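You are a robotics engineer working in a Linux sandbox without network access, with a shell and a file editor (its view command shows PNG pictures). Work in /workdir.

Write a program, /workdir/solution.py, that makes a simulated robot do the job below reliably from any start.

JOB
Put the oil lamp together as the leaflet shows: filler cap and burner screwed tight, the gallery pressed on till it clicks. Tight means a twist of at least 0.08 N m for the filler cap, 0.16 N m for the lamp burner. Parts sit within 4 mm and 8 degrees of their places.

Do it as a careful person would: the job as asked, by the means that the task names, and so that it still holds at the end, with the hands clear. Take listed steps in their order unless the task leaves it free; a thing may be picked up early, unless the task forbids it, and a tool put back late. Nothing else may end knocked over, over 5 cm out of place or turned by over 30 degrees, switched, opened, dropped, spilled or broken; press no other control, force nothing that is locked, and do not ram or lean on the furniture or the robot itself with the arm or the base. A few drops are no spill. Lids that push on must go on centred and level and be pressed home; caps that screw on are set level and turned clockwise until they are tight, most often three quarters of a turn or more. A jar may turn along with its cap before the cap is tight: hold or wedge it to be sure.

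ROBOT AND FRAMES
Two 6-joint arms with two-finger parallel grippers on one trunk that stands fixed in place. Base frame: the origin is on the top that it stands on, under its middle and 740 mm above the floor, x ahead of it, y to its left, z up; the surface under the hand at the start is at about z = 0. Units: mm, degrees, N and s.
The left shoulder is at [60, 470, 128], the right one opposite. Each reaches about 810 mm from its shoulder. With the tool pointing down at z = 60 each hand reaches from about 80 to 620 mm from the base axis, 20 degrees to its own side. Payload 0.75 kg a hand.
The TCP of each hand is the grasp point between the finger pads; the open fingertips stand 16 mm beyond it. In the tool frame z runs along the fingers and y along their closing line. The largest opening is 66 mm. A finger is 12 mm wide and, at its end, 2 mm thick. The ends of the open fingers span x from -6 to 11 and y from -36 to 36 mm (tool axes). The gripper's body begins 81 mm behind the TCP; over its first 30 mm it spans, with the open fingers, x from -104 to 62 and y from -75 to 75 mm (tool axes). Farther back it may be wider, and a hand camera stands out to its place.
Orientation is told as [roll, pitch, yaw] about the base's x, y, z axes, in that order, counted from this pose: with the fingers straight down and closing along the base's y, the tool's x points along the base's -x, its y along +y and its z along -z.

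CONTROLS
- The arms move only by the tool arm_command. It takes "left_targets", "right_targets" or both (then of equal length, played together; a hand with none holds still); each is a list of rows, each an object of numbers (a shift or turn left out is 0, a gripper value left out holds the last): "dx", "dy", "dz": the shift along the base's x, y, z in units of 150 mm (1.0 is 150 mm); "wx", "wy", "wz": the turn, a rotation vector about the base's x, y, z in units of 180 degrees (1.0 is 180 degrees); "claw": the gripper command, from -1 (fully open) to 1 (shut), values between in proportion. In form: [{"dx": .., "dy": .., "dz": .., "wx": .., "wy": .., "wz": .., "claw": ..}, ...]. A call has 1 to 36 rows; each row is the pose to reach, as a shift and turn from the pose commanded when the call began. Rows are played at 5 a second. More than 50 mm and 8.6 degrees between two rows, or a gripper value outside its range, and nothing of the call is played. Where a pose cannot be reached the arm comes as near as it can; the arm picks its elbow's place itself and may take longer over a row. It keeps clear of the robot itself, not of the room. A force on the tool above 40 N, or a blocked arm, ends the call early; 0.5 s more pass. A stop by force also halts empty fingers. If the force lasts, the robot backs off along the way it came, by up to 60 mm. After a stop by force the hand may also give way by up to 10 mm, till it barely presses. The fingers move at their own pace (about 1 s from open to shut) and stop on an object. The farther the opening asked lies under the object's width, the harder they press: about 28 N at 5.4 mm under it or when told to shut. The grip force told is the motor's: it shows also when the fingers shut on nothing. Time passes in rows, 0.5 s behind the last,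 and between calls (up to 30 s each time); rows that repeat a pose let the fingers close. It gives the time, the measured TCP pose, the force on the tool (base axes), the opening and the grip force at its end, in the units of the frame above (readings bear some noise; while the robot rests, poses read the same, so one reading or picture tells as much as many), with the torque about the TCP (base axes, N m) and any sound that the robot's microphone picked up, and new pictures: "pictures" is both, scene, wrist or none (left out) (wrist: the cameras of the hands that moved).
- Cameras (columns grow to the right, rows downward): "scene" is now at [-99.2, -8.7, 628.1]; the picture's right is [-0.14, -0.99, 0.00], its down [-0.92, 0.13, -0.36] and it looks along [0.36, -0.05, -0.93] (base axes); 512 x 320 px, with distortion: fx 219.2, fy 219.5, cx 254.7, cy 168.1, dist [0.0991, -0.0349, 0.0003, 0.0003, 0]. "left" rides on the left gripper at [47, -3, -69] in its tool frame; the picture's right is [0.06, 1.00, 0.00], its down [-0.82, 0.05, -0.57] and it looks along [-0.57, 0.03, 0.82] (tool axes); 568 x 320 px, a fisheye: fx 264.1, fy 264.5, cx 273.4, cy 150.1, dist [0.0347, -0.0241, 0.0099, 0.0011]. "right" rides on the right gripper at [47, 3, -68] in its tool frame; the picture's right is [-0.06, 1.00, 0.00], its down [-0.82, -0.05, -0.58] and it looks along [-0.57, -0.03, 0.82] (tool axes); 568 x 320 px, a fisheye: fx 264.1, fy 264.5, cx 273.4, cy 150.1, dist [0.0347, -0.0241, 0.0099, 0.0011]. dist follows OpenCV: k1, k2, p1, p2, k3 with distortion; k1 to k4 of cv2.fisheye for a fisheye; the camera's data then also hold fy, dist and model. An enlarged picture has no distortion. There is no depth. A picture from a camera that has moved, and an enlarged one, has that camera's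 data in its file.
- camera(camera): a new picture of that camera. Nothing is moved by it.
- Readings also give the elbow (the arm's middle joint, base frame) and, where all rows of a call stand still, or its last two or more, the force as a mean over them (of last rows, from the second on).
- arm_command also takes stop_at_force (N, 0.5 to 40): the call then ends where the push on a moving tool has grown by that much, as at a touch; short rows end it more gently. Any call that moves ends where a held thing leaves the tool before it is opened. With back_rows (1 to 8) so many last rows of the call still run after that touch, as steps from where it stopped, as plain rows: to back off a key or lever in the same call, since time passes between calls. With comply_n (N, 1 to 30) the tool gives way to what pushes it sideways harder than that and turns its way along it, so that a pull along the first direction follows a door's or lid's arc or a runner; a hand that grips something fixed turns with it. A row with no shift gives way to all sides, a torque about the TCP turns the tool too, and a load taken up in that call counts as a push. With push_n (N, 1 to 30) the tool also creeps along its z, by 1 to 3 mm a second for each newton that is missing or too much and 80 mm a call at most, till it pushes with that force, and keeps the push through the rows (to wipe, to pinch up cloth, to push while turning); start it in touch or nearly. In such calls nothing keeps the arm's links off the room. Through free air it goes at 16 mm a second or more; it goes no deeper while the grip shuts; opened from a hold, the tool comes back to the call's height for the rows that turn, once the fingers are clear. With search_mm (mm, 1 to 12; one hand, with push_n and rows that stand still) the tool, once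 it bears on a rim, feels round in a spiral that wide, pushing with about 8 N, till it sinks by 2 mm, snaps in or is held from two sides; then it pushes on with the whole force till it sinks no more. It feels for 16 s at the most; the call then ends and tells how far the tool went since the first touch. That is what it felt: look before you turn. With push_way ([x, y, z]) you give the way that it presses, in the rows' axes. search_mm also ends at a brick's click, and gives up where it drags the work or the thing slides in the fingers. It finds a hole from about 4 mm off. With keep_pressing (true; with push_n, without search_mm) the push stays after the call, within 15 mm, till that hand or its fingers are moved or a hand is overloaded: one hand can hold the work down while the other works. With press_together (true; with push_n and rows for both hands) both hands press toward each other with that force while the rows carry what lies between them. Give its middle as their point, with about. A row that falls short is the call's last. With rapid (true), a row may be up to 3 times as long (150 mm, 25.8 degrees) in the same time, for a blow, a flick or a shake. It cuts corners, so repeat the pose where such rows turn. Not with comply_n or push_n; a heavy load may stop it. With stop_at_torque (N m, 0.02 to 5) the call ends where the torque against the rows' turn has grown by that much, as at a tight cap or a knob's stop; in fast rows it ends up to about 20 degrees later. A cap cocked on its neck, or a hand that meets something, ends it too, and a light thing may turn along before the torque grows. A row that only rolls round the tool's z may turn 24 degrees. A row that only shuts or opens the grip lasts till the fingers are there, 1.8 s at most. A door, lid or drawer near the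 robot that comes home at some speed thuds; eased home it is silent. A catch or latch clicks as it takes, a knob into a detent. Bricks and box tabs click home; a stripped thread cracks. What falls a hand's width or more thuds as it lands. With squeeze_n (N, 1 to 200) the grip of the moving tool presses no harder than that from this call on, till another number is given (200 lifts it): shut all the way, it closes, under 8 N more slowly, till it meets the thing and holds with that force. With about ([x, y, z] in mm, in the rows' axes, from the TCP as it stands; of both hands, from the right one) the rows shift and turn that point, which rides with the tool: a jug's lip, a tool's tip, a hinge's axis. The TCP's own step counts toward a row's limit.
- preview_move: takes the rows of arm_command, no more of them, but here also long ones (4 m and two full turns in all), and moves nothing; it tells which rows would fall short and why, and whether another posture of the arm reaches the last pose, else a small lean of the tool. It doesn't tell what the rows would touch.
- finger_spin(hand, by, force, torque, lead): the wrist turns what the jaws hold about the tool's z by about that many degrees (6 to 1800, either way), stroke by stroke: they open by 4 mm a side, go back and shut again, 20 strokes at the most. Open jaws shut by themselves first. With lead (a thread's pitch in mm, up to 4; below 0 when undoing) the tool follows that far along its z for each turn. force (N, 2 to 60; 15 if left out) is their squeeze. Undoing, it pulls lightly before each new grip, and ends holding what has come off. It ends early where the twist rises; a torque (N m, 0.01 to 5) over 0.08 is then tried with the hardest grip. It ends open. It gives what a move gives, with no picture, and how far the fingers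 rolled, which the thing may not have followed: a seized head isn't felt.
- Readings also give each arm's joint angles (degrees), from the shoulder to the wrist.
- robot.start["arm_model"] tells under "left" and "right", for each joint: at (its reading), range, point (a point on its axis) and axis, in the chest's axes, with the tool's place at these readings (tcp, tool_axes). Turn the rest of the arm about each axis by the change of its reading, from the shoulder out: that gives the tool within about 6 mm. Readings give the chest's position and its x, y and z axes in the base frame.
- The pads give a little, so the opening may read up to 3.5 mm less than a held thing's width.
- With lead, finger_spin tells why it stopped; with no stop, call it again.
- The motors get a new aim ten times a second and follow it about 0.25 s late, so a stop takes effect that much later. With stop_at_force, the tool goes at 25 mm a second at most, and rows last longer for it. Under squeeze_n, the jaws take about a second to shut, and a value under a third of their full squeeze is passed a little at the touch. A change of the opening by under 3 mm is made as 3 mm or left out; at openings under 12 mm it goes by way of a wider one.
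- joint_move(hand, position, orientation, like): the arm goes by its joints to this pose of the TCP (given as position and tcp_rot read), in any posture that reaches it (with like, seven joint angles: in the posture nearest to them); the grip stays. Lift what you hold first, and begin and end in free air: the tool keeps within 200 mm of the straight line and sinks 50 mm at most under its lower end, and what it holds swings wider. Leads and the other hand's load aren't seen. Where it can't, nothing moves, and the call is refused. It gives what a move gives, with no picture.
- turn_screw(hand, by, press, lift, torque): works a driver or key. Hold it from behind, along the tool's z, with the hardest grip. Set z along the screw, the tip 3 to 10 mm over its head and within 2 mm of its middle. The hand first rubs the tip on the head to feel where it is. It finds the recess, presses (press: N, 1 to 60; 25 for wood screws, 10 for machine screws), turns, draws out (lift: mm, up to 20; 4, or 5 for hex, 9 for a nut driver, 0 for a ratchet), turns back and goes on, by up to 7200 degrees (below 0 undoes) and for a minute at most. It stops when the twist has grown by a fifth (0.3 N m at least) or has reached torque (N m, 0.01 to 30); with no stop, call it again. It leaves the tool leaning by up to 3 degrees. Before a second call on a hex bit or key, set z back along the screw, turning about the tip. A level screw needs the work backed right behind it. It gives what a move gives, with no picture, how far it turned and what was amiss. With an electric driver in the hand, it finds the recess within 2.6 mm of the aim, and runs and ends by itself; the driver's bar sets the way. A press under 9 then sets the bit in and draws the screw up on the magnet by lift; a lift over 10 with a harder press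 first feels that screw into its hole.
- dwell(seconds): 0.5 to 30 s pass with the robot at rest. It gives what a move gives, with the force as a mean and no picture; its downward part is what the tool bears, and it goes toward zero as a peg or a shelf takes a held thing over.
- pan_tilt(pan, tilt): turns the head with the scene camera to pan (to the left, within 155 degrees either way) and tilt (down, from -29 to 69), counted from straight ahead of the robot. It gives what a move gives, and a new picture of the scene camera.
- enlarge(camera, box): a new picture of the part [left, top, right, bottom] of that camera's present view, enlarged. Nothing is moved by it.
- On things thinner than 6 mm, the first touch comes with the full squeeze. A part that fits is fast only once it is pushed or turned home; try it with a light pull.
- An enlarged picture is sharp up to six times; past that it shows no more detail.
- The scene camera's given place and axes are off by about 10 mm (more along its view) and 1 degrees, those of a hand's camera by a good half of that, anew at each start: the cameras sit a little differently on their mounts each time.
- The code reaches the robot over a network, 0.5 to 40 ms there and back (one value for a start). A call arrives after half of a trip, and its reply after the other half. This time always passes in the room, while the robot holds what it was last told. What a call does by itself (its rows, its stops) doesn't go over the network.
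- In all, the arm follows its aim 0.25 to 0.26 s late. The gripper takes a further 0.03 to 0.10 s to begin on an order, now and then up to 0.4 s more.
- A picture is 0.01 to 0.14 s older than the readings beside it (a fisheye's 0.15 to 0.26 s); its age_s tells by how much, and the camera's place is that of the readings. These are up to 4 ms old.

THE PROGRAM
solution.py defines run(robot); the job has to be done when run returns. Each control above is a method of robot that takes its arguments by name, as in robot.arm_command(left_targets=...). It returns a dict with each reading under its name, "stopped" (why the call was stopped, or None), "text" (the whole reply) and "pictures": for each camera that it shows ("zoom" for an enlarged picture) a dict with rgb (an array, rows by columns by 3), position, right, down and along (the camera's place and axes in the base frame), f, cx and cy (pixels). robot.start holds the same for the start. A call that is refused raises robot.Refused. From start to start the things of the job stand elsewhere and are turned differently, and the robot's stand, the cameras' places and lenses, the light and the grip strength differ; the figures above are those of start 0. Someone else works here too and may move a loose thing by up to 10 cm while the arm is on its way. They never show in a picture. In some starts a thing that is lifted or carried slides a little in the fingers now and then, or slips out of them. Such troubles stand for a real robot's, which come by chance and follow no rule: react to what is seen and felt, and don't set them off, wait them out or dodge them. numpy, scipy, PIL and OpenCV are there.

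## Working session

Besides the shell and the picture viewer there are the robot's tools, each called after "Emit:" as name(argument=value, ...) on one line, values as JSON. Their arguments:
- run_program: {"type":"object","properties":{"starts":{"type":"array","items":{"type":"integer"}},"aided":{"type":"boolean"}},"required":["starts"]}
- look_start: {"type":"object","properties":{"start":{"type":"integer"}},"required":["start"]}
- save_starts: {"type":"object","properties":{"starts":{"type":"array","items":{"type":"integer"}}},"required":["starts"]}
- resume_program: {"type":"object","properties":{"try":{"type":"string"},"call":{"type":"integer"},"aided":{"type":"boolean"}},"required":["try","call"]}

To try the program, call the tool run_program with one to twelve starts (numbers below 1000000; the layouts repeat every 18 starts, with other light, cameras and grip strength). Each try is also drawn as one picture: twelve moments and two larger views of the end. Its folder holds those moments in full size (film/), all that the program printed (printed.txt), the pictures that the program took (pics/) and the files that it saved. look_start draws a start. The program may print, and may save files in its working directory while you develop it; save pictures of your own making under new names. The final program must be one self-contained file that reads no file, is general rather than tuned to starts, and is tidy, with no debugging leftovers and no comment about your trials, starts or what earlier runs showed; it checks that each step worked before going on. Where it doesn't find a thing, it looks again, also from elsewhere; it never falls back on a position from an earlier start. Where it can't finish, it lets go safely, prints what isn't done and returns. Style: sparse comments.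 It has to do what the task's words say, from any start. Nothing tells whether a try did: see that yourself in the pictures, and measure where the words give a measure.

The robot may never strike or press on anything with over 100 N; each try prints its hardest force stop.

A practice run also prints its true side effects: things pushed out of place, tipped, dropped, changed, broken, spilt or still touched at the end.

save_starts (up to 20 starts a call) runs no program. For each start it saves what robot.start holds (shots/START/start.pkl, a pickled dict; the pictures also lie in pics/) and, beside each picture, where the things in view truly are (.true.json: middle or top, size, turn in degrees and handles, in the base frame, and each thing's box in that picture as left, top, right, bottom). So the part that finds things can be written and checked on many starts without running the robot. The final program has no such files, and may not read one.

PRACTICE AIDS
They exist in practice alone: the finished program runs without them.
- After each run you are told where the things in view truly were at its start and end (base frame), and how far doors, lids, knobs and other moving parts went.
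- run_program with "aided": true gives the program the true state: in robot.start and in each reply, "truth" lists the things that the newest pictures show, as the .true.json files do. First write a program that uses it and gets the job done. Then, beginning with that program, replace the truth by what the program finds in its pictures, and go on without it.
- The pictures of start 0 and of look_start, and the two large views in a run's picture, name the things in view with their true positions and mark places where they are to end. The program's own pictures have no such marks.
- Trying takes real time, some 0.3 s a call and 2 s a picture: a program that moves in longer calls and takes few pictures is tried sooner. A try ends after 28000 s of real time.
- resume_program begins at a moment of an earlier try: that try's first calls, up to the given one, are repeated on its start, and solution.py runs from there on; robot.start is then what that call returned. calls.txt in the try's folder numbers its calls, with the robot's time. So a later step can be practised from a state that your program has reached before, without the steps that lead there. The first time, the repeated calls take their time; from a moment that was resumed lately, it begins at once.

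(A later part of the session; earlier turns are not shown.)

```bash
cd /workdir && cat src/70_moves.py
```

```text
# ---------------------------------------------------------------- picking up and putting down

Plan = namedtuple("Plan", "hand grip target")
YAWS = np.arange(-180, 180, 15.0)
STAND_OFF, LIFT = 55.0, 30.0
RAISING_TILTS = (66, 62, 70, 58, 50, 44, -44, -50, -54)
TIPPING_TILTS = (-135, -128, -140, -120, 135, 128)


def hold(name, tilt):
    return FROM_THE_FOOT.get(name, GRIPS[name]) if abs(tilt) > 100 else GRIPS[name]


def grip_pose(name, yaw, tilt):
    """The tool's pose in the frame of the part that it holds."""
    R, grip = tool_axes(yaw, tilt), hold(name, tilt)
    cos, sin = heading(tilt)[:2]
    corner = (14.5 - grip.depth) * (max(cos, 0) - 1) + max(8.3 * sin, -3 * sin)
    return Pose(Z * (grip.height + corner) - R @ (Z * grip.depth), R)


def backed(tool, distance):
    return tool.shifted(-distance * tool.axis)


def loose_opening(name, tilt=0):
    return min(FULL_OPEN, hold(name, tilt).width + 14) if name in GRIPS else 0.0


def spun(pose):
    return [pose @ Pose(R=about(2, yaw)) for yaw in YAWS]


def laid_out(name, pose, spots):
    """A lying pose, moved to the first of these spots and turned every way."""
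    middle = pose @ (Z * GRIPS[name].height) * [1, 1, 0]
    return [pose.turned(about(2, yaw), middle).shifted(spot - middle) for spot in spots[:20] for yaw in YAWS[::2]]


def indifferent(plan):
    return 0.0


class Moves(Finding):
    def __init__(self, robot):
        super().__init__(robot)
        self.snags = {hand: [] for hand in SIDES}
        self.origin, self.width = None, 0.0

    def seat(self, name):
        return self.pose(SEATS[name].on) @ Pose(SEATS[name].at)

    def lying(self, name):
        return 30 < angle(self.pose(name).axis, Z) < 150

    def inverted(self, name):
        return angle(self.pose(name).axis, Z) >= 150

    def merits(self, hand, name, tools, rise, opening=None, patience=np.inf):
        """How well the hand can come, go and rise at these poses; less where it has failed before."""
        p, R = np.array([t.p for t in tools]), np.array([t.R for t in tools])
        stops = [p, p - R[..., 2] * STAND_OFF / 2, p - R[..., 2] * STAND_OFF, p + Z * rise]
        q = np.array([self.belief.joints(hand, at, R) for at in stops])
        room = slack(q).min(0)
        room[~(np.ptp(q, axis=0).max(1) < 70)] = -99
        clear = np.full(len(p), -99.0)
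        if (room > 3).any():
            clear[room > 3] = np.min([self.room.clearance(hand, each[room > 3], opening or loose_opening(name),
                                                          skip=[name], tips=False, alone=True) for each in q], 0)
        stretch = np.nan_to_num(q[..., 2].min(0))
        snagged = np.zeros(len(p))
        for snag in self.snags[hand]:
            snagged += (np.linalg.norm(p - snag.p, axis=1) < 40) * ramp(np.einsum("nij,ij->n", R, snag.R), 2.7, 3)
        merit = room.clip(0, 20) / 20 + clear.clip(0, 20) / 10 + stretch.clip(0, 55) / 30 - snagged
        return np.where((clear > 3) & (snagged < patience), merit, -np.inf)

    def grips(self, name, part, tilt):
        yaws = np.arange(-180, 180, 60.0) if name == "ring" else YAWS
        if 30 < angle(part.axis, Z) < 150:
            yaws = bearing(part.R.T @ Z) + np.array([0, 180, 14, -14, 166, -166])
        return [grip_pose(name, yaw, tilt) for yaw in yaws]

    def reach(self, hand, name, part, tilts, rise=LIFT):
        """The merit of the best grip on a part at this pose."""
        return max(self.merits(hand, name, [part @ grip for grip in self.grips(name, part, tilt)], rise).max()
                   for tilt in tilts)

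    def gets_to(self, name, plan):
        start, goal = (self.joints(plan.hand, pose)
                       for pose in (parking(plan.hand), backed(self.pose(name) @ plan.grip, STAND_OFF)))
        return self.room.route(plan.hand, start, goal, FULL_OPEN, alone=True) is not None

    def first_reached(self, name, rated):
        """The best of these rated plans to which there is a clear way."""
        for _, plan in sorted(rated, key=lambda r: -r[0])[:40]:
            if self.gets_to(name, plan):
                return plan
        self.snags = {hand: [] for hand in SIDES}
        self.lose(name, f"no way to reach the {name}")

    def handiest(self, name, grips, liking=indifferent):
        """The hand, and the one of these poses on a part, that suit best."""
        part, found = self.pose(name), []
        for hand, arm in self.arms.items():
            for grip, merit in zip(grips, self.merits(hand, name, [part @ grip for grip in grips], 0)):
                if merit > -np.inf:
                    plan = Plan(hand, grip, part)
                    found.append((merit + liking(plan) - np.abs(self.joints(hand, part @ grip) - arm.q).max() / 300, plan))
        return self.first_reached(name, found)

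    def plans(self, name, targets, rise, tilts, liking):
        """Ways to take a part to one of the targets, the best first."""
        part, found = self.pose(name), []
        for hand in SIDES if targets else ():
            for rank, tilt in enumerate(tilts):
                grips, opening = self.grips(name, part, tilt), loose_opening(name, tilt)
                take = self.merits(hand, name, [part @ grip for grip in grips], LIFT, opening, patience=1.4)
                if take.max() == -np.inf:
                    continue
                ends = [target @ grip for target in targets for grip in self.grips(name, target, tilt)]
                put = self.merits(hand, name, ends, rise, opening)
                starts = {i: self.joints(hand, part @ grips[i]) for i in np.argsort(-take)[:12] if take[i] > -np.inf}
                goals = {j: self.joints(hand, ends[j]) for j in np.argsort(-put)[:24] if put[j] > -np.inf}
                for i, j in product(starts, goals):
                    plan = Plan(hand, grips[i], ends[j] @ grips[i].inv)
                    turn = np.abs(goals[j] - starts[i]).max()
                    found.append((take[i] + put[j] + liking(plan) - 0.25 * rank - turn / 300, plan))
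        return [plan for _, plan in sorted(found, key=lambda f: -f[0])]

    def choose(self, name, targets, rise, tilts, liking=indifferent):
        """The best plan with a clear way for the load."""
        part = self.pose(name)
        for plan in self.plans(name, targets, rise, tilts, liking)[:30]:
            start, goal = (self.joints(plan.hand, (pose @ plan.grip).shifted(Z * up))
                           for pose, up in ((part, self.lift(name)), (plan.target, rise)))
            load = [(name, plan.grip.inv)]
            if self.room.route(plan.hand, start, goal, GRIPS[name].width, load, alone=True) is not None \
                    and self.gets_to(name, plan):
                return plan
        return None

    def sight(self, hand, name):
        """Look at a part that the hand is about to touch."""
        B, before = self.belief, self.pose(name)
        loose, turn = "stand" if B.on_lamp(name) else name, 3 * self.lying(name)
        B.doubt(loose, [1, 1, 0, 0, 0, 0] if B.on_lamp(name) else [2, 2, 0, 0, 0, turn])
        view = self.picture_of(hand, before @ part_balls(name)[:, :3], 20)
        shares = self.observe_anew(view, B.parts, name, [14, 14, turn, 3 * turn, 3 * turn, 4 * turn])
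        if shares.get(name, 0) < (0.33 if name in ("chimney", "shade") else 0.45):
            self.lose(name, f"the {name} is not where it was")
        if norm(self.pose(name).p - before.p) > 12:
            raise Trouble(f"the {name} has shifted")

    def reach_for(self, name, plan, opening, run_up=18):
        """Bring the hand to a short way before its place on a part. Returns that place."""
        hand = plan.hand
        self.park(OTHER[hand])
        self.travel(hand, backed(self.pose(name) @ plan.grip, STAND_OFF), FULL_OPEN)
        if not self.belief.on_lamp(name) and self.refresh():
            raise Trouble("things have been moved")
        self.sight(hand, name)
        goal = self.pose(name) @ plan.grip
        self.approach(hand, goal, goal.axis, run_up, opening=opening)
        self.sight(hand, name)
        return self.pose(name) @ plan.grip

    def lose(self, name, why):
        """Give up a step, and the belief of where a loose part is."""
        if not self.belief.on_lamp(name):
            self.belief.forget(name)
        raise Trouble(why)

    def shut(self, hand, name):
        """Shut the fingers on a part. Returns its pose in the tool's frame."""
        if norm(self.arms[hand].reading("wrist_force")) > 12:
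            self.arms[hand].settle()
        self.arms[hand].settle(0.0, squeeze_n=200)
        self.origin, self.width = self.pose(name), self.arms[hand].opening
        return self.pose(hand).inv @ self.origin

    def close_on(self, hand, name):
        B, held = self.belief, self.shut(hand, name)
        grip = hold(name, angle(held.axis, -Z))
        if abs(self.width + 1.5 - grip.width) > 3.5:
            self.lose(name, f"the fingers missed the {name}")
        middle = held @ (Z * grip.height)
        held = held.turned(swing(held.axis, held.axis * [1, 0, 1]), middle).shifted(-middle * Y)
        B.put(name, held, spread(held, middle, [0.8, 0.4, 0.8], [SWAY[name], 0.8, 0.8]), hand)

    def grasp(self, name, plan):
        goal = self.reach_for(name, plan, loose_opening(name, angle(plan.grip.axis, -Z)))
        if self.creep(plan.hand, goal, goal.axis) > 4:
            self.lose(name, f"the fingers caught on the way to the {name}")
        self.close_on(plan.hand, name)

    def lift(self, name):
        """How far a part has to rise to be clear of the table, and of the lamp if it lies on or round that."""
        B, points = self.belief, self.pose(name) @ part_balls(name)[:, :3]
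        aside = norm((points.mean(0) - self.pose("stand").p)[:2]) - RADIUS[name]
        tops = [self.pose(other).p[2] + HEIGHT[other] for other in B.parts if B.on_lamp(other) and RADIUS[other] > aside + 3]
        return max([LIFT] + [top + 10 - points[:, 2].min() for top in tops])

    def raise_held(self, hand, name):
        self.arms[hand].load = GRIPS[name].mass
        self.glide(hand, self.pose(hand).shifted(Z * self.lift(name)), 8)
        self.check_grip(hand, name)

    def take(self, name, plan):
        self.grasp(name, plan)
        self.raise_held(plan.hand, name)

    def grips_still(self, hand):
        return self.arms[hand].opening > max(2.5, self.width - 6.5)

    def check_grip(self, hand, name):
        if not self.grips_still(hand):
            raise Trouble(f"the {name} slipped out")

    def look_at_held(self, view, name, names):
        """Update from a picture, allowing for the part having slid or swung in the fingers."""
        B = self.belief
        held = B.value[name]
        pinch = held @ (Z * hold(name, angle(held.axis, -Z)).height)
        B.doubt(name, spread(held, pinch, [0.8, 0.2, 0.8], [0.2 + SWAY[name] / 3, 1.5, 0.4]))
        return self.observe_anew(view, names, name, spread(held, pinch, [4, 0.4, 4], [2 + SWAY[name], 7, 1])).get(name, 0)

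    def carry(self, name, targets, rise, liking=indifferent):
        """Carry a held part to hover over the target that suits its grip best. Returns that target."""
        hand, grip = self.belief.parent[name], self.belief.value[name].inv
        arm = self.arms[hand]
        self.park(OTHER[hand])
        goals = [self.joints(hand, (target @ grip).shifted(Z * rise)) for target in targets]
        merit = self.merits(hand, name, [target @ grip for target in targets], rise)
        for i in np.flatnonzero(merit > -np.inf):
            merit[i] += liking(Plan(hand, grip, targets[i])) - np.abs(goals[i] - arm.q).max() / 300
        for i in np.argsort(-merit)[:min(12, (merit > -np.inf).sum())]:
            if self.room.route(hand, arm.q, goals[i], arm.opening, self.carried(hand)) is not None:
                self.travel(hand, goals[i])
                self.check_grip(hand, name)
                return targets[i]
        raise Trouble(f"no way to carry the {name}")

    def over(self, name, target, height):
        """The tool's pose that holds the part at this height over the target, unturned."""
        part = self.pose(name)
        return Pose(target.p + Z * height, swing(part.axis, target.axis) @ part.R) @ self.belief.value[name].inv

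    def gap(self, name, target):
        """Sideways miss, height and tilt of a part against the target."""
        local = target.inv @ self.pose(name)
        return norm(local.p[:2]), local.p[2], angle(local.axis, Z)

    def let_go(self, hand):
        self.arms[hand].settle(min(FULL_OPEN, self.arms[hand].opening + 15))
        self.arms[hand].load = 0.0

    def back_off(self, hand):
        self.glide(hand, backed(self.pose(hand), STAND_OFF), 8)

    def set_down(self, name, targets):
        B, hand = self.belief, self.belief.parent[name]
        target = self.carry(name, targets, LIFT)
        self.look_at_held(self.picture_of(hand, self.pose(name) @ part_balls(name)[:, :3]), name, B.parts)
        self.approach(hand, self.over(name, target, 0), -Z, 8)
        self.creep(hand, self.over(name, target, -2.5), -Z, B.value[name].p)
        self.check_grip(hand, name)
        pose = self.pose(name)
        self.let_go(hand)
        B.put(name, Pose(np.r_[pose.p[:2], target.p[2]], swing(pose.axis, target.axis) @ pose.R),
              [2, 2, 0.5, 1, 1, 4] if self.lying(name) else [1.5, 1.5, 0.01, 0.01, 0.01, 2])
        self.back_off(hand)

    def spots(self, name):
        """Bare places on the table, the roomy and near ones first."""
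        grid = np.array([(x, y, 0) for x in range(90, 540, 30) for y in range(-330, 331, 30)], float)
        free = self.room.free(grid, name) - RADIUS[name]
        order = np.argsort(np.linalg.norm(grid - self.pose(name).p, axis=1) / 12 - free.clip(0, 70))
        found = []
        for spot in grid[order[free[order] > 25]]:
            if all(norm(spot - other) > 50 for other in found):
                found.append(spot)
        return found

    def put_aside(self, name):
        """Stand a held part on the table, or else put it back where it was taken from."""
        try:
            self.set_down(name, [pose for spot in self.spots(name)[:8] for pose in spun(Pose(spot))])
        except Trouble:
            if not self.belief.holder(name) or not self.grips_still(self.belief.holder(name)):
                raise
            self.set_down(name, [self.origin])

    def relay(self, name, tilts, rise):
        """Bring a part one step nearer to standing where a hand can take it to its seat."""
        part, spots = self.pose(name), self.spots(name)
        hands = [hand for hand in SIDES if self.reach(hand, name, self.seat(name), tilts, rise) > -np.inf]
        if not hands:
            raise Trouble(f"no hand reaches the {name}'s place")
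        ways = [([Pose(spot) for spot in spots], RAISING_TILTS if self.lying(name) else LEANS, hands, tilts[:1])]
        if self.inverted(name):
            ways = [(laid_out(name, rest, spots), TIPPING_TILTS, SIDES, (62, 46)) for rest in rests(name)
                    if abs(rest.axis[2]) < 0.6]
        elif self.lying(name):
            lying = laid_out(name, part, spots)
            turning = angle(part.axis, Z) + np.array([-10, 0, -20, 10, -30, 20, 30, -40, 40, 50])
            ways.append((lying, turning, SIDES, (62, 46)))
            if all(self.reach(hand, name, part, turning[:1]) <= 3 for hand in SIDES):
                ways.append((lying, turning, SIDES, turning[:1]))
        for poses, now, hands, then in ways:
            suited = (pose for pose in poses
                      if self.roomy(name, pose) and any(self.reach(hand, name, pose, then) > 3 for hand in hands))
            for batch in iter(lambda: list(islice(suited, 12)), []):
                plan = self.choose(name, batch, LIFT, now)
                if plan is not None:
                    self.take(name, plan)
                    self.set_down(name, spun(plan.target) if plan.target.axis[2] > 0.99 else [plan.target])
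                    if name in ("cap", "gallery") and abs(part.axis[2]) < 0.9:
                        # From the side, these look much the same either way up.
                        self.find_anew(name)
                    return
        self.move_clear(name)

    def roomy(self, name, pose):
        return self.room.free(pose @ part_balls(name)[:, :3] * [1, 1, 0], name).min() > 12

    def pinches(self, name):
        """Any holds on a fallen part that will do to move it, by the opening that they need."""
        part, found = self.pose(name), {}
        outline = np.vstack([np.linspace(s.a, s.b, 30).reshape(-1, 2) for s in SHAPES[name]])
        for height in np.linspace(0.1, 0.9, 9) * HEIGHT[name]:
            across = 2 * outline[np.abs(outline[:, 1] - height) < 7, 0].max()
            for yaw, tilt in product(YAWS, (0, 20, -20, 40, 55)):
                R = tool_axes(yaw, tilt)
                askew = abs(R[:, 1] @ part.axis)
                width = across if askew < 0.27 else askew * HEIGHT[name] + 2 * RADIUS[name] * np.sqrt(1 - askew ** 2)
                if width < 56 and (askew < 0.27 or abs(height - HEIGHT[name] / 2) < 1):
                    tool = Pose(part @ (Z * height) - 8 * R[:, 2], R)
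                    lowest = min((tool @ np.array([x, 0, 14.5]))[2] for x in (-3, 8.5))
                    opening = min(FULL_OPEN, 5 * round(width / 5) + 12)
                    found.setdefault(opening, []).append(part.inv @ tool.shifted(Z * max(0, 2.5 - lowest)))
        return found

    def move_clear(self, name):
        """Take a part that no proper grip gets at in any way, and put it down in the open."""
        B, part, pinches, found = self.belief, self.pose(name), self.pinches(name), []
        middle = Z * HEIGHT[name] / 2
        for (opening, grips), hand in product(pinches.items(), SIDES):
            merits = self.merits(hand, name, [part @ grip for grip in grips], self.lift(name), opening, patience=1.4)
            found += [(merit - norm(grip.p - middle) / 60 - opening / 40 - abs(grip.R[2, 1]), Plan(hand, grip, part))
                      for merit, grip in zip(merits, grips) if merit > -np.inf]
        plan = self.first_reached(name, found)
        resting = part.shifted(-Z * (part @ part_balls(name)[:, :3])[:, 2].min())
        targets = [pose for pose in laid_out(name, resting, self.spots(name)[:8]) if self.roomy(name, pose)]
        goal = self.reach_for(name, plan, next(opening for opening in pinches if plan.grip in pinches[opening]))
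        self.creep(plan.hand, goal, goal.axis)
        held = self.shut(plan.hand, name)
        if not self.grips_still(plan.hand):
            self.lose(name, f"the fingers missed the {name}")
        B.put(name, held, spread(held, 0, [2, 2, 2], [5, 5, 5]), plan.hand)
        self.raise_held(plan.hand, name)
        self.set_down(name, targets)
        self.find_anew(name)
```

```bash
cd /workdir && cat src/80_job.py src/65_find.py; cat dev/go.py
```

```text
# ---------------------------------------------------------------- the job

UPRIGHT_REACH = 550.0
FAULTS = (Trouble, ArithmeticError, LookupError, ValueError, cv2.error)


class Job(Fitting):
    def get_bearings(self):
        """Find the parts, and learn from them how arms and cameras truly stand."""
        self.room.furniture = UNSEEN
        self.park_both()
        for pan in (0, 25, -25):
            if len(self.missing) > 2 or "leaflet" not in self.landmarks:
                self.identify(self.overview(pan))
        if len(self.belief.parts) < 4:
            raise Trouble("cannot find the parts")
        for hand in SIDES:
            self.park(OTHER[hand])
            self.calibrate(hand)
            self.furnish()
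        self.locate()

    def draw_stand_near(self):
        """Screwing needs an upright hand over the lamp; if none reaches that far, draw the stand a little nearer."""
        def far(point):
            return min(self.span(hand, point) for hand in SIDES)

        self.refresh()
        stand = self.pose("stand")
        spots = np.array([stand.p + r * heading(a) for r in (0, 20, 30, 40) for a in YAWS])
        goal = min(spots[self.room.free(spots, "stand") > RADIUS["stand"] + 10], key=far, default=stand.p)
        if far(stand.p) < UPRIGHT_REACH or far(goal) > far(stand.p) - 10:
            return
        way = unit(goal - stand.p)
        hooks = [stand.inv @ Pose(stand.p + 48 * way + 30 * Z, tool_axes(bearing(way) + yaw)) for yaw in (90, -90)]
        plan = self.handiest("stand", hooks)
        hand, hook = plan.hand, self.reach_for("stand", plan, 0.0)
        self.creep(hand, hook, -Z)
        self.creep(hand, hook.shifted(goal - stand.p + 14 * way), way, push=15)
        self.belief.value["stand"] = Pose(goal, stand.R)
        self.belief.doubt("stand", [6, 6, 0, 0, 0, 0])
        self.glide(hand, self.pose(hand).shifted(-8 * way), 4)
        self.back_off(hand)
        self.look("scene", "stand")

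    def check_seat(self, hand, name):
        """See that a part which has been let go sits in its place."""
        B, seat = self.belief, SEATS[name]
        placed = Pose(seat.at, B.value[name].R)
        B.put(name, placed, [0.7, 0.7, 1.5, 1.5, 1.5, 1], seat.on)
        view = self.picture_of(hand, self.pose(name) @ part_balls(name)[:, :3], 20)
        names = [n for n in B.parts if B.on_lamp(n)]
        share = self.observe_anew(view, names, name, [4, 4, 8, 5, 5, 0]).get(name, 0)
        miss, height, tilt = self.gap(name, self.seat(name))
        fast = name in SCREWS or name == "gallery"
        if share < 0.4 and not fast:
            B.forget(name)
            raise Trouble(f"the {name} is not on the lamp")
        if (miss > 3 or abs(height) > 3 or tilt > 6) and not fast:
            B.put(name, self.pose(name), [1, 1, 1, 2, 2, 1])
            raise Trouble(f"the {name} sits {miss:.0f} mm aside, {height:.0f} mm high and {tilt:.0f} degrees askew")
        B.put(name, placed, [0.3, 0.3, 0.3, 0.2, 0.2, 1], seat.on)
        if height > 3:
            raise Trouble(f"the {name} still stands {height:.0f} mm high")

    def attempt(self, name, holds):
        """Take a part on from wherever it has got to."""
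        B = self.belief
        for lost in self.missing:
            self.retrieve(lost)
        if holds >= 2:
            self.put_aside(name)
            self.find_anew(name)
        if B.parent[name] is None:
            self.fetch(name)
        hand = B.holder(name)
        if hand:
            self.link.heard = ""
            self.insert(name)
            if name not in SCREWS:
                self.release(hand, name)
                self.back_off(hand)
        if name in SCREWS:
            hand = self.screw(name)
            self.back_off(hand)
        if name == "gallery" and "snap" not in self.link.heard:
            hand = self.snap(name)
            self.back_off(hand)
            if "snap" not in self.link.heard:
                raise Trouble("the gallery did not click")
        self.check_seat(hand or "scene", name)

    def withdraw(self, hand):
        """Get a hand out of a tight place: up with what it holds, else open and back along its fingers."""
        B, arm = self.belief, self.arms[hand]
        arm.settle()
        for name, _ in self.carried(hand):
            if self.grips_still(hand):
                miss, height, _ = self.gap(name, self.seat(name))
                rise = SEATS[name].clear + 15 - height if miss < 30 else LIFT - self.pose(name).p[2]
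                if rise > 2:
                    self.glide(hand, self.pose(hand).shifted(Z * rise), 6)
                return
            B.forget(name)
            arm.load = 0.0
        if arm.reading("finger_force") > 5:
            arm.settle(min(FULL_OPEN, arm.opening + 16))
        if self.room.clearance(hand, arm.q, arm.opening)[0] < 20 or self.pose(hand).p[2] < 60:
            self.back_off(hand)

    def recover(self):
        for hand in SIDES:
            self.snags[hand].append(self.pose(hand))
            try:
                self.withdraw(hand)
            except FAULTS as trouble:
                print(f"The {hand} hand could not draw back: {trouble}.")

    def persist(self, step, tries):
        for left in reversed(range(tries)):
            try:
                return step()
            except FAULTS as trouble:
                if not left:
                    raise
                print(f"Trying again: {trouble}.")
                self.recover()

    def mount(self, name):
        holds = 0

        def step():
            nonlocal holds
            holds = holds % 2 + 1 if name in self.belief.value and self.belief.holder(name) else 0
            self.attempt(name, holds)

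        self.persist(step, 8)
        print(f"The {name} is on.")

    def leave(self):
        """Put down whatever is held, and take the hands away."""
        self.recover()
        for hand in SIDES:
            for name, _ in self.carried(hand):
                try:
                    self.put_aside(name)
                except FAULTS as trouble:
                    print(f"The {name} could not be put aside: {trouble}.")
        self.persist(self.park_both, 2)

    def assemble(self):
        left = list(SEATS)
        try:
            self.persist(self.get_bearings, 2)
            self.persist(self.draw_stand_near, 3)
            while left:
                self.mount(left[0])
                left.pop(0)
        except FAULTS as trouble:
            print(f"Giving up: {trouble}.")
        finally:
            print(f"Not put on: {', '.join(left)}." if left else "The lamp is put together.")
            try:
                self.leave()
            except FAULTS as trouble:
                print(f"The hands could not be taken away: {trouble}.")


def run(robot):
    Job(robot).assemble()


# ---------------------------------------------------------------- knowing the table

UNSEEN = {"parts": (Pose((300, 0, 80)), np.array([600, 420, 80])),
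          "behind": (Pose((650, 200, 130)), np.array([150, 300, 135]))}
MAST_FOOT = Pose((0, 0, 20)), np.array([40, 40, 25])
LEAFLET_LEAN, LEAFLET_HEIGHT, WALL_BEHIND = 27.0, 297.0, 198.0

# Where a hand goes to search: first behind the mast and under the arms, where the head cannot see.
LOOKOUTS = [np.array([x, side * y, 0.0]) for x, y in ((-100, 110), (280, 420), (150, 170), (400, 170))
            for side in (1, -1)]

# The search's score for a part that is really there; glass and bright steel show few edges.
FAIR_SCORE = {name: 0.9 for name in SHAPES} | {"cap": 1.1, "chimney": 0.62, "spreader": 0.55}


class Finding(Hands):
    def __init__(self, robot):
        super().__init__(robot)
        self.landmarks = {}
        self.sheer = {name: 0.6 if STUFF[name] == "pale" else 0.25 for name in SHAPES}

    @property
    def missing(self):
        return [name for name in SHAPES if name not in self.belief.value]

    def span(self, hand, point):
        return norm((point - self.belief.value[hand + " base"].p)[:2])

    def landmark(self, name, height):
        given, rays = self.landmarks[name]
        return on_level(self.belief.eye("scene", given), rays, height)

    def furnish(self):
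        """Place block, leaflet and wall from where the head saw them."""
        furniture = self.room.furniture = {}
        if "block" in self.landmarks:
            furniture["block"] = Pose(self.landmark("block", 10)), np.array([24, 24, 11])
        if "leaflet" in self.landmarks:
            foot = self.landmark("leaflet", 0)
            slope, x = np.polyfit(foot[:, 1], foot[:, 0], 1)
            left, right = foot[:, 1].max(), foot[:, 1].min()
            frame = Pose((x + slope * (left + right) / 2, (left + right) / 2, 0), about(2, -np.degrees(slope)))
            half = np.array([60, (left - right) / 2 + 8, LEAFLET_HEIGHT / 2 + 10])
            furniture["leaflet"] = frame @ Pose(R=about(1, LEAFLET_LEAN)) @ Pose(half * [1, 0, 1] - [3, 0, 15]), half
            furniture["wall"] = Pose(frame.p + X * (WALL_BEHIND + 500)), np.array([500, 2000, 2000])

    def overview(self, pan):
        self.turn_head(pan, 69)
        view = stitch([self.picture("scene", (u, v), 0.39) for u in (-0.37, 0.37) for v in (-0.5, -0.05, 0.4)])
        if pan:
            self.turn_head(0, 69)
        return view

    def scan(self, view):
        """A picture's maps, with the leaflet, the wall and the known parts taken out."""
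        B = self.belief
        self.pose("left")
        scan = Scan(view, B.eye(view.camera, view.given))
        if view.camera == "scene":
            foot = scan.leaflet()
            if foot is not None:
                self.landmarks.setdefault("leaflet", (view.given, view.rays(foot)))
        self.furnish()
        ground = scan.ground(np.dstack(np.meshgrid(*(np.arange(4, n, 8) for n in view.size))))
        sight = ground + (scan.eye.p - ground) * np.linspace(0.005, 1, 30)[:, None, None, None] ** 1.5
        for box in [MAST_FOOT] + [box for name, box in self.room.furniture.items() if name != "block"]:
            blocked = (box_distance(box, sight) < 0).any(0)
            scan.hidden |= cv2.resize(blocked.astype(np.uint8), tuple(view.size)) > 0
        scan.blank(scan.hidden)
        for name in B.parts:
            if (scan.eye.inv @ B.pose(name).p)[2] > HEIGHT[name]:
                scan.explain(name, B.pose(name))
        return scan

    def identify(self, view):
        """Find the missing parts in a picture; the large ones first, as they set the camera right."""
        B, scan = self.belief, self.scan(view)
        large = [name for name in self.missing if name in ("stand", "shade")]
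        for names in (large, [name for name in self.missing if name not in large] + ["block"]):
            found = scan.find(names)
            block = found.pop("block", None)
            if block and block.score > 1.3 and view.camera == "scene":
                self.landmarks.setdefault("block", (view.given, view.rays(scan.pixels(block.pose @ (Z * 10)))))
            for name, find in found.items():
                B.spot(view, name, find.pose)
            shares = self.observe(view) if found else {}
            for name in found:
                if shares.get(name, 0) < (0.48 if name == "chimney" else 0.6):
                    B.forget(name)
            scan.eye = B.eye(view.camera, view.given)
        self.furnish()

    def hand_view(self, point, distance, half, liking):
        """A picture of a point, by the nearer hand if it can."""
        for hand in sorted(SIDES, key=lambda hand: self.span(hand, point)):
            self.park(OTHER[hand])
            if self.viewpoint(hand, point, distance, lambda s: np.where(s[:, 2] < -0.62, liking(s), -99)):
                return self.picture_of(hand, [point], half)
        return None

    def look_round(self, near):
        """Pictures to search, from ever farther afield; glass shows best at a slant."""
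        def from_above(points):
            steepness = 0.75 if "chimney" in self.missing else 1
            return filter(None, (self.hand_view(point, 340, 200, lambda s: -3 * np.abs(s[:, 2] + steepness))
                                 for point in points))

        def about_each(points, radius):
            return [point + radius * heading(a) for point in points for a in (60, 180, 300)]

        if near:
            self.park_both()
            yield self.overview(0)
        yield from from_above(about_each(near, 100) + LOOKOUTS)
        for pan in (0, 60, -60):
            self.park_both()
            yield self.overview(pan)
        glimpsed = [self.belief.last_seen[name] for name in self.missing if name in self.belief.last_seen]
        yield from from_above(about_each(glimpsed, 70))

    def locate(self):
        """Find the parts that the head has not seen standing."""
        for view in self.look_round([]) if self.missing else ():
            self.identify(view)
            if not self.missing:
                return
        for name in self.missing:
            self.retrieve(name)

    def adopt(self, name, pose):
        """Take up a pose that was searched for; one near a pose of rest on the table is made that."""
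        middle, shift, turn = Z * HEIGHT[name] / 2, 2.0, 3.0
        for rest in rests(name):
            if abs(angle(rest.axis, Z) - angle(pose.axis, Z)) < 7 and abs((rest @ middle - pose @ middle)[2]) < 3.5:
                rest = rest.turned(about(2, bearing(pose.axis)), 0)
                pose = rest.shifted((pose @ middle - rest @ middle) * [1, 1, 0])
                shift, turn = (0.01, 0.01) if abs(rest.axis[2]) > 0.99 else (1.0, 1.0)
        self.belief.put(name, pose, spread(pose, pose @ middle, [2, 2, shift], [turn, turn, 4]))

    def examine(self, name, point, span):
        """Look at a place from several sides. Returns whether the part was made out there."""
        search, sights = Search(name, self.room), []

        def liking(sight):
            hidden = self.room.distance(point - sight[:, None] * np.linspace(30, 200, 9)[:, None]).min(1) < 8
            novelty = np.min([np.linalg.norm(sight - other, axis=1) for other in sights or [0 * Z]], 0)
            return 2 * novelty.clip(0, 0.3 + 0.3 * len(sights)) - sight[:, 2] * (1 if sights else 3) - 1.5 * hidden

        while len(sights) < 4:
            view = self.hand_view(point, 200 + search.size, max(100, span + search.size), liking)
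            if view is None:
                break
            sights.append(unit(point - self.eye(view.camera).p))
            self.observe(view)
            search.add(self.scan(view))
            if len(sights) > 1:
                score, pose = search.best(point, span)
                if score < 0.5 * FAIR_SCORE[name] and len(sights) > 2:
                    break
                self.adopt(name, pose)
                if score / FAIR_SCORE[name] + self.look(view.camera, name, border=25).get(name, 0) > 1.55:
                    return True
                del self.belief.value[name]
        return False

    def leads(self, name):
        """Places where a lost part may be, and how far round them: patches of its colour, the lamp, its last place."""
        B, near = self.belief, 30 + np.hypot(RADIUS[name], HEIGHT[name] / 2)
        last = [B.last_seen[name]] if name in B.last_seen else []
        lamp = [self.pose("stand").p for p in last if "stand" in B.value and norm(self.pose("stand").p - p) < 280]
        for count, view in enumerate(self.look_round(lamp + last)):
            scan = self.scan(view)
            spots = scan.ground(scan.seeds(name), min(RADIUS[name], HEIGHT[name] / 2))
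            spots = [spot for spot in spots if body_distance(spot) > 0 and abs(spot[1]) < 520]
            yield from ((spot, near) for spot in spots[:1])
            if count == 0:
                yield from ((point + Z * (50 + 50 * B.on_lamp("burner")), near + 60) for point in lamp)
                yield from ((point + Z * 20, near + 60) for point in last)
            yield from ((spot, near) for spot in spots[1:3])

    def retrieve(self, name):
        """Find a part that may have fallen or been knocked over."""
        tried = []
        for point, span in self.leads(name):
            if all(norm((point - before)[:2]) > 30 or abs(span - reach) > 1 for before, reach in tried):
                if self.examine(name, point, span):
                    return
                tried.append((point, span))
                if len(tried) == 14:
                    break
        raise Trouble(f"cannot find the {name}")

    def find_anew(self, name):
        self.belief.forget(name)
        self.retrieve(name)

    def follow_lamp(self):
        """Find the half-built lamp again after it has been moved."""
        B = self.belief
        B.doubt("stand", [45, 45, 0, 0, 0, 0])
        view = self.picture_of("scene", [self.pose("stand").p], 190)
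        if max(self.observe(view, [name for name in B.parts if B.on_lamp(name)]).values(), default=0) < 0.5:
            raise Trouble("cannot see the lamp")

    def refresh(self):
        """Check from the head that the loose things are still in place, and find those that are not."""
        B = self.belief
        poses = {name: self.pose(name) for name in B.parts if B.parent[name] is None}
        view = self.picture_of("scene", [pose @ (Z * z) for pose in poses.values() for z in (0, 60)], 90)
        scan = Scan(view, self.eye("scene"))
        bare = {name: scan.bare_share(name, pose) for name, pose in poses.items()}
        moved = [name for name in poses if bare[name] > self.sheer[name]
                 and (name != "chimney" or self.look("scene", name).get(name, 1) < 0.5)]
        for name in moved:
            if name == "stand" and B.on_lamp("font"):
                self.follow_lamp()
            else:
                B.forget(name)
                self.identify(self.picture_of("scene", [poses[name].p + Z * 30], 150))
                if name in self.missing:
                    self.retrieve(name)
            if norm(self.pose(name).p - poses[name].p) < 8:
                self.sheer[name] = bare[name] + 0.15
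        if "block" in self.landmarks and scan.bare_share("block", Pose(self.landmark("block", 10) - 10 * Z)) > 0.5:
            del self.landmarks["block"]
            self.identify(self.overview(0))
        return bool(moved)

    def mark(self, name):
        """Learn how the font's filler or the ring's spokes are turned."""
        B = self.belief
        for camera in ("scene", *SIDES):
            if name in B.marked:
                return
            if camera in SIDES:
                self.park(OTHER[camera])
                if not self.viewpoint(camera, self.pose(name) @ (Z * HEIGHT[name]), 220, lambda s: -s[:, 2]):
                    continue
            view = self.picture_of(camera, self.pose(name) @ part_balls(name)[:, :3], 20)
            if self.observe(view).get(name, 0) > 0.5:
                B.find_mark(view, name)
        if name not in B.marked:
            raise Trouble(f"cannot see how the {name} is turned")
from harness import *
import traceback
class Go(make(Job)):
    def note(s,*a): print('#',*a,file=s.link.robot.f,flush=True)
    def cmp(s,n):
        t=s.link.robot.truth.get(n)
        if not t or n not in s.belief.value or not s.aided: return ''
        return f"truth {t['centre']} t{t['tilt']} {t['foot_top_z']} est {s.pose(n)@(Z*HEIGHT[n]/2)}"
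    def mount(s,n):
        s.quiet_ck(n); t=time.time(); s.note('mount',n)
        super().mount(n); s.note('mounted',n,s.cmp(n))
    def quiet_ck(s,name):
        spy=s.link.robot; s.link.robot=None
        pickle.dump((s.__dict__,spy.n,spy.truth),open(f'ck_{name}.pkl','wb')); s.link.robot=spy
    def grasp(s,n,plan):
        s.note('grasp',n,plan.hand,round(angle(plan.grip.axis,-Z))); super().grasp(n,plan)
    def recover(s):
        s.note('recover',s.nov,traceback.format_exc()[-900:].replace('\n',' | ')); super().recover()
    def get_bearings(s):
        t=time.time(); super().get_bearings(); s.note('bearings')
        if s.aided: s.note('errs',{n[:3]:np.round((s.pose(n)@(Z*HEIGHT[n]/2)-s.link.robot.truth[n]['centre'])[:2]).tolist() for n in SHAPES})
    def look_at_joint(s,c,n):
        r=super().look_at_joint(c,n); s.note('joint',n,c,np.array(s.gap(n,s.seat(n))),s.cmp(n)); return r
import builtins
def qprint(*a,**k):
    t=' '.join(map(str,a))
    if t.endswith('is on.'): return
    if 'bore a twist' in t: return builtins.print(t.split()[1][0]+t.split()[-3],end=' ')
    if 'dropped' in t: return
    builtins.print(t.replace('Trying again: ',f'~[{SPY[0].n}] ').replace('; the commanded pose is now the measured one',''),flush=True)
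lib.print=qprint
def go(robot):
    J=Go(Spy(robot)); J.aided=bool(robot.start.get('truth')); t=time.time(); J.assemble(); print(f'total {time.time()-t:.0f}s, robot {J.link.state["time"]}, calls {J.link.robot.n}')
def again(robot,path,names):
    J=Go.resume(robot,path); J.aided=bool(robot.start.get('truth'))
    try:
        for n in names: J.mount(n)
    finally: J.leave()
```

```bash
cd /workdir && grep -n "not on its thread\|has shifted" runs/049_start146/printed.txt runs/049_start148/printed.txt; ls runs/049_start146 | head -30; cat dev/log.py; cat dev/harness.py
```

```text
runs/049_start146/printed.txt:1:c0.19 ~[192] the cap is not on its thread.
runs/049_start146/printed.txt:2:c0.16 ~[222] the cap is not on its thread.
runs/049_start146/printed.txt:3:c0.20 ~[250] the cap is not on its thread.
runs/049_start146/printed.txt:4:c0.28 ~[281] the cap is not on its thread.
runs/049_start146/printed.txt:5:c0.18 ~[309] the cap is not on its thread.
runs/049_start146/printed.txt:6:~[314] the cap has shifted.
runs/049_start146/printed.txt:7:c0.16 ~[348] the cap is not on its thread.
runs/049_start146/printed.txt:8:Giving up: the cap has shifted.
runs/049_start148/printed.txt:1:c0.19 ~[201] the cap is not on its thread.
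runs/049_start148/printed.txt:2:c0.15 ~[233] the cap is not on its thread.
runs/049_start148/printed.txt:3:c0.14 ~[265] the cap is not on its thread.
runs/049_start148/printed.txt:4:~[270] the cap has shifted.
runs/049_start148/printed.txt:5:c0.15 ~[302] the cap is not on its thread.
runs/049_start148/printed.txt:6:~[307] the cap has shifted.
runs/049_start148/printed.txt:7:c0.17 ~[341] the cap is not on its thread.
runs/049_start148/printed.txt:8:Giving up: the cap has shifted.
calls.log
calls.txt
ck_cap.pkl
ck_font.pkl
film
film.png
moves.pkl
ov
pics
printed.txt
solution.py
import sys,re,numpy as np
from scipy.spatial.transform import Rotation
run,lo,hi=sys.argv[1],int(sys.argv[2]),int(sys.argv[3]); n=0; flt=sys.argv[4] if len(sys.argv)>4 else ''
for l in open(f'/workdir/runs/{run}/calls.log'):
    m=re.match(r'(\d+) ',l)
    if m: n=int(m[1])
    if lo<=n<=hi:
        l=l.rstrip().replace("arm_command {'left_targets': ",'L').replace("arm_command {'right_targets': ",'R').replace(', ',',').replace('[]','').replace("'",'').replace('; the commanded pose is now the measured one','')
        if 'enlarge' in l: continue
        if re.search(flt,l): print(l[:230])
import sys,os,pickle,time,copy
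import lib
from lib import *
np.set_printoptions(precision=1,suppress=True,linewidth=200)
SPY=[None]
class Spy:
    def __init__(s,robot,n=0):
        SPY[0]=s
        s.r=robot; s.start=robot.start; s.Refused=robot.Refused; s.n=n; s.truth={}; s.note(robot.start); s.f=open('calls.log','w'); s.last=robot.start
    def note(s,r):
        for t in r.get('truth') or []: s.truth[t['name'].split()[-1]]=t
    def __getattr__(s,name):
        def call(**k):
            r=getattr(s.r,name)(**k); s.note(r)
            s.n+=1
            h=k.get('hand') or ('left' if 'left_targets' in k else 'right' if 'right_targets' in k else None)
            o={a:(len(b) if 'targets' in a else b) for a,b in k.items() if a!='box'}
            extra=[l for l in r['text'].split('\n') if not l.startswith(('stops so far','left_','right_','left joints','right joints','chest','head pan','time:','pictures','truth')) and l.strip()] if 'time' in r else ''
            if name=='dwell': extra=[f'{a[0]} F{r[a+"_wrist_force"][2]} T{r[a+"_torque"][2]}' for a in ('left','right')]
            print(s.n,name,o,*([r['time'],r[h+'_position'],r[h+'_tcp_rot'],'F',r[h+'_wrist_force'],'T',r[h+'_torque'],'o',r[h+'_opening'],r[h+'_finger_force']] if h else []),extra,file=s.f,flush=True)
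            s.extra=extra
            if extra and name!='dwell' and 'torque grew' not in extra[0] and 'left the tool' not in extra[0] and extra!=['heard: snap']: print('   >>',s.n,name,' | '.join(extra)[:400])
            return r
        return call
_play=Arm.play
def play(s,path,*a,**k):
    b,l=s.q,s.lead.copy(); r=_play(s,path,*a,**k)
    if not r and not k.get('touching'): pickle.dump((s.name,b,l,np.array(path),s.q,s.lead.copy(),s.load),open('moves.pkl','ab'))
    return r
Arm.play=play
def overlay(B,v,names,shares):
    im=v.rgb.copy(); eye=B.eye(v.camera,v.given)
    for n in names:
        P,T=B.outline(v,n,7)
        for p in v.pixels((eye.inv@B.pose(n))@P): cv2.circle(im,tuple(np.round(p*8).astype(int)),7,(255,0,255) if shares.get(n,0)>=.4 else (255,0,0),-1,cv2.LINE_AA,3)
    cv2.putText(im,' '.join(f'{a[:3]}{b*100:.0f}' for a,b in shares.items()),(2,14),0,.45,(255,255,0))
    return im
def make(Base):
  class Dev(Base):
    nov=0; keep=True
    def observe(s,v,names=None,**k):
        B=s.belief; os.makedirs('ov',exist_ok=True); s.nov+=1
        if s.keep:
            o=copy.copy(v); del o.layers,o.tint; o._grain=None; o._blurred={}
            pickle.dump((o,names,dict(B.value),dict(B.parent),dict(B.slot),B.P.copy(),dict(B.posture),(B.mount,set(B.marked),set(B.ignored)),{a:b for a,b in s.link.state.items() if a!='pictures'}),open(f'ov/{s.nov:03d}.pkl','wb'))
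        sh=super().observe(v,names,**k)
        cv2.imwrite(f'ov/{s.nov:03d}.jpg',overlay(B,v,B.parts if names is None else names,sh)[...,::-1])
        print(f'   ov{s.nov} {v.camera} f{v.f:.0f}',' '.join(f'{a[:3]}{b*100:.0f}' for a,b in sh.items()),file=s.link.robot.f,flush=True)
        return sh
    def from_truth(s,head=102):
        T=s.link.robot.truth
        for n in SHAPES:
            if n in T and n!='burner': s.belief.put(n,Pose(np.r_[T[n]['centre'][:2],0]),[1,1,.01,.01,.01,.01])
        t=T['block']; s.room.furniture.append((Pose(t['centre'],about(2,t['yaw'])),np.array(t['size'])/2))
        t=T['leaflet']; s.room.furniture.append((Pose(t['centre'],about(2,t['yaw'])),np.array(t['size'])/2))
        t=T['burner']; R=about(2,head)@about(1,t['tilt']); s.belief.put('burner',Pose(np.array(t['centre'])-34*R[:,2],R),[3,3,1,1,1,5])
    def say(s,h,tag=''):
        a=s.arms[h]; p=s.pose(h); print(f'[{s.link.robot.n}] {tag}',p.p,'tilt %.1f'%angle(p.axis,-Z),'F',a.reading('wrist_force'),'T',a.reading('torque').round(2).tolist(),'o',a.opening,a.reading('finger_force'))
    def true(s,*names):
        r=s.link.call('camera',camera='scene'); T=s.link.robot.truth
        for n in names:
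            t=T[n]; est=''
            if n in s.belief.value: p=s.pose(n); est=f"est {p@(Z*HEIGHT[n]/2)} tilt {angle(p.axis,Z):.1f}"
            print('   truth',n,t['centre'],'yaw',t['yaw'],'tilt',t['tilt'],t['foot_top_z'],est)
    def checkpoint(s,name):
        spy=s.link.robot; s.link.robot=None
        pickle.dump((s.__dict__,spy.n,spy.truth),open(f'ck_{name}.pkl','wb')); s.link.robot=spy; print('CHECKPOINT',name,'call',spy.n,'time',s.link.state['time'])
    @classmethod
    def resume(c,robot,path):
        s=c.__new__(c); d,n,T=pickle.load(open('/workdir/runs/'+path,'rb')); s.__dict__.update(d); s.link.robot=Spy(robot,n); s.link.robot.truth={**T,**s.link.robot.truth}
        s.link.state.update({k:v for k,v in robot.start.items() if k!='pictures'})
        for a in s.arms.values():
            if 'aim' not in a.__dict__: a.aim=forward(a.side,a.q+a.give(a.q)[0]+a.__dict__.pop('lead'))
        return s
  return Dev
```

```bash
cd /workdir && python3 dev/log.py 049_start146 150 200 | cut -c1-200; python3 dev/log.py 049_start144 0 2000 'recover|missed' | cut -c1-200
```

```text
   ov42 left f973 fon89 cap98
# joint cap left [0.2 3.  0.2] truth [193.0,83.0,64.0] t0 [56.0,71.0] est [191.   85.9  64. ]
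151 L1} 233.5 [193.9,83.2,84.7] [-0.2,0.0,91.1] F [0.5,-2.2,4.6] T [0.23,0.05,-0.02] o 38.5 0.1 
152 L1} 234.2 [192.9,82.1,82.2] [-0.2,0.0,91.0] F [0.8,-2.0,3.9] T [0.25,0.05,-0.04] o 38.5 0.0 
153 L1} 235.0 [192.8,82.2,80.4] [-0.1,-0.2,91.0] F [-0.5,1.5,2.7] T [0.23,0.05,-0.02] o 38.5 0.1 
154 L1} 235.7 [192.9,81.4,78.8] [-0.2,-0.1,91.0] F [0.2,-1.0,3.8] T [0.26,0.06,-0.02] o 38.5 0.0 
155 L1} 236.4 [192.9,81.5,77.6] [-0.2,-0.1,91.0] F [0.2,-2.3,3.9] T [0.23,0.06,-0.03] o 38.5 0.2 
156 L2,squeeze_n: 200} 237.3 [192.7,82.5,77.2] [-0.1,-0.3,91.0] F [-2.1,5.5,-0.1] T [-0.03,-0.01,0.01] o 23.9 33.3 
157 L5} 238.8 [192.7,82.3,77.3] [-0.1,-0.3,91.0] F [-0.4,3.0,0.4] T [0.2,0.03,-0.01] o 23.9 33.1 
158 L5} 240.3 [192.9,81.8,77.7] [-0.2,-0.2,91.0] F [-1.1,2.6,0.3] T [0.27,0.01,-0.03] o 23.9 33.1 
159 L5} 241.9 [193.6,81.5,77.5] [-0.3,-0.1,91.0] F [0.9,1.1,3.1] T [0.23,0.2,0.0] o 23.9 32.3 
160 L19,stop_at_torque: 0.12} 247.0 [194.8,82.0,76.5] [0.6,-0.3,-58.2] F [3.0,-0.7,8.8] T [0.24,0.13,0.05] o 23.9 33.3 
161 L5} 248.5 [194.8,82.0,76.5] [0.6,-0.4,-58.4] F [1.1,-0.9,8.3] T [0.39,0.1,0.04] o 23.9 33.5 
162 L19,stop_at_torque: 0.12} 252.8 [194.2,81.2,75.9] [0.2,0.4,151.7] F [0.4,-3.3,0.7] T [0.11,0.09,0.03] o 23.9 32.6 
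163 L2} 253.7 [193.9,81.1,75.9] [0.4,0.3,151.5] F [-0.1,-0.4,0.1] T [0.07,0.11,0.01] o 39.1 0.0 
164 L8} 255.9 [195.0,80.4,76.0] [0.2,-1.0,-58.5] F [1.3,-1.3,-0.3] T [-0.14,0.01,0.01] o 39.1 0.0 
165 L8} 258.1 [192.5,81.4,76.1] [-0.1,0.3,91.1] F [-1.4,2.7,-0.5] T [0.0,-0.03,-0.01] o 39.1 0.0 
166 L9} 260.4 [194.2,82.5,82.3] [-0.2,0.0,91.4] F [-1.1,2.6,1.1] T [-0.13,-0.06,0.0] o 39.1 0.0 
   ov43 left f956 fon92 cap97
# joint cap left [0.3 1.5 0.2] truth [194.0,82.0,63.0] t0 [55.0,70.0] est [191.9  85.3  62.6]
168 L1} 261.3 [193.9,82.6,81.8] [-0.2,-0.1,91.3] F [0.9,-0.3,2.9] T [0.14,0.05,-0.02] o 39.1 0.1 
169 L1} 262.1 [194.2,82.0,79.8] [-0.1,0.0,91.0] F [0.6,0.5,3.2] T [0.24,0.06,0.0] o 39.1 0.1 
170 L1} 262.8 [194.2,81.0,78.3] [-0.2,0.1,91.0] F [1.6,-0.9,3.4] T [0.25,0.02,-0.04] o 39.1 0.1 
171 L1} 263.5 [194.1,80.8,77.5] [-0.2,0.1,91.0] F [1.5,-2.1,4.4] T [0.26,0.03,0.02] o 39.1 0.2 
172 L1} 264.2 [193.7,82.0,75.0] [-0.2,0.0,91.0] F [0.7,-2.3,3.0] T [0.26,0.01,-0.01] o 39.1 0.0 
173 L2,squeeze_n: 200} 265.2 [193.0,82.8,75.1] [-0.1,-0.2,91.1] F [-1.3,0.3,0.0] T [-0.22,-0.04,0.02] o 23.6 32.7 
174 L5} 266.8 [192.9,82.8,75.1] [-0.1,-0.2,91.1] F [0.2,-2.5,-0.9] T [0.17,0.07,-0.01] o 23.6 33.0 
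175 L5} 268.3 [193.1,82.3,75.0] [-0.1,0.0,91.1] F [2.2,-3.9,3.3] T [0.25,0.16,-0.01] o 23.6 32.7 
176 L19,stop_at_torque: 0.12} 273.4 [193.4,81.1,75.1] [0.3,-0.4,-58.5] F [0.5,2.1,-0.7] T [-0.28,0.01,0.02] o 23.6 33.5 
177 L5} 274.9 [193.4,81.1,75.1] [0.3,-0.4,-58.6] F [1.0,1.5,1.0] T [-0.09,0.02,0.05] o 23.6 33.4 
178 L5} 276.4 [193.4,81.2,75.0] [0.3,-0.4,-58.7] F [1.6,-2.3,1.7] T [0.12,0.13,0.04] o 23.6 32.5 
179 L5} 277.9 [193.6,81.1,74.8] [0.3,-0.5,-58.8] F [1.9,-2.4,3.3] T [0.13,0.23,0.05] o 23.6 33.2 
180 L19,stop_at_torque: 0.12} 280.8 [195.5,80.5,74.1] [1.0,-0.1,-131.4] F [-1.3,4.0,0.5] T [-0.22,0.08,-0.09] o 23.6 32.9 [stopped in row 10 (left hand): the torque grew by the amount asked]
181 L5} 282.3 [195.5,80.5,74.2] [1.0,-0.1,-131.3] F [-0.1,2.9,0.3] T [-0.17,0.04,-0.02] o 23.6 32.6 
182 L5} 283.8 [195.6,80.4,74.1] [1.0,-0.1,-131.3] F [0.7,1.6,0.6] T [0.14,0.18,-0.02] o 23.6 33.4 
183 L5} 285.3 [195.6,80.1,74.0] [1.1,-0.1,-131.3] F [1.2,-0.3,6.1] T [0.32,0.22,-0.08] o 23.6 33.2 
184 L2} 286.2 [196.5,79.0,74.4] [1.4,-0.1,-135.1] F [1.6,-3.6,4.3] T [0.3,0.21,0.24] o 23.6 32.8 
185 dwell {seconds: 0.5} [l F4.8 T0.19,r F0.4 T0.0]
186 L2} 288.1 [197.7,79.5,74.3] [1.4,-0.1,-139.6] F [0.6,2.7,1.0] T [0.0,-0.08,0.29] o 23.6 33.4 
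187 dwell {seconds: 0.5} [l F1.8 T0.24,r F0.9 T0.02]
188 L2} 290.0 [197.5,78.8,74.7] [1.5,-0.3,-139.7] F [-0.7,2.0,-5.2] T [-0.24,-0.06,0.01] o 38.5 0.0 
189 L6} 291.8 [197.9,78.6,80.6] [0.4,-1.7,-22.6] F [-1.4,4.6,-2.3] T [-0.11,-0.1,0.02] o 38.5 0.1 
190 L6} 293.5 [196.4,75.8,85.0] [0.0,0.9,94.5] F [0.6,-0.8,1.7] T [0.24,0.04,-0.01] o 38.5 0.0 
191 L8} 295.6 [195.4,79.5,92.9] [0.6,-0.4,94.8] F [1.1,-1.5,4.2] T [0.23,0.06,-0.05] o 38.5 0.1 
   ov44 left f1064 fon79 cap22
# joint cap left [0.  0.8 0. ] truth [198.0,80.0,62.0] t0 [54.0,69.0] est [190.9  85.8  61.9]
# recover 44 Traceback (most recent call last): |   File "/workdir/dev/lib.py",line 2458,in persist |     return step() |   File "/workdir/dev/lib.py",line 2471,in step |     self.attempt(name,holds) 
193 L1} 296.8 [193.6,79.7,92.7] [0.8,-0.6,94.8] F [0.5,1.7,-0.8] T [0.06,0.05,0.05] o 38.5 0.1 
194 L11} 299.6 [194.0,78.7,145.5] [1.0,-1.2,94.8] F [-0.7,1.2,-6.6] T [-0.23,-0.12,0.0] o 38.5 0.0 
195 R1} 300.3 [211.7,-469.2,269.8] [-4.6,-1.6,-1.7] F [-0.7,-1.5,-0.4] T [0.04,-0.04,0.05] o 66.1 0.1 
# grasp cap left 0
196 L11} 303.1 [191.6,81.5,132.2] [0.0,0.1,51.8] F [3.8,-11.1,2.0] T [0.21,0.12,0.04] o 66.1 0.0 
   ov45 left f1167 fon84 cap12
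   ov46 left f1167 fon59 cap97
198 L11} 306.3 [199.8,78.9,94.4] [-0.3,-0.2,50.5] F [1.0,-2.8,3.7] T [0.19,0.06,0.0] o 39.1 0.0 
   ov47 left f894 fon56 cap96
200 L1} 307.3 [198.5,78.6,93.2] [-0.3,-0.2,50.5] F [1.2,-2.0,3.4] T [0.22,0.07,-0.02] o 39.1 0.1 
# recover 76 Traceback (most recent call last): |   File "/workdir/dev/lib.py",line 2458,in persist |     return step() |   File "/workdir/dev/lib.py",line 2471,in step |     self.attempt(name,holds) 
# recover 161 Traceback (most recent call last): |   File "/workdir/dev/lib.py",line 2458,in persist |     return step() |   File "/workdir/dev/lib.py",line 2471,in step |     self.attempt(name,holds)
# recover 190 NoneType: None |
```

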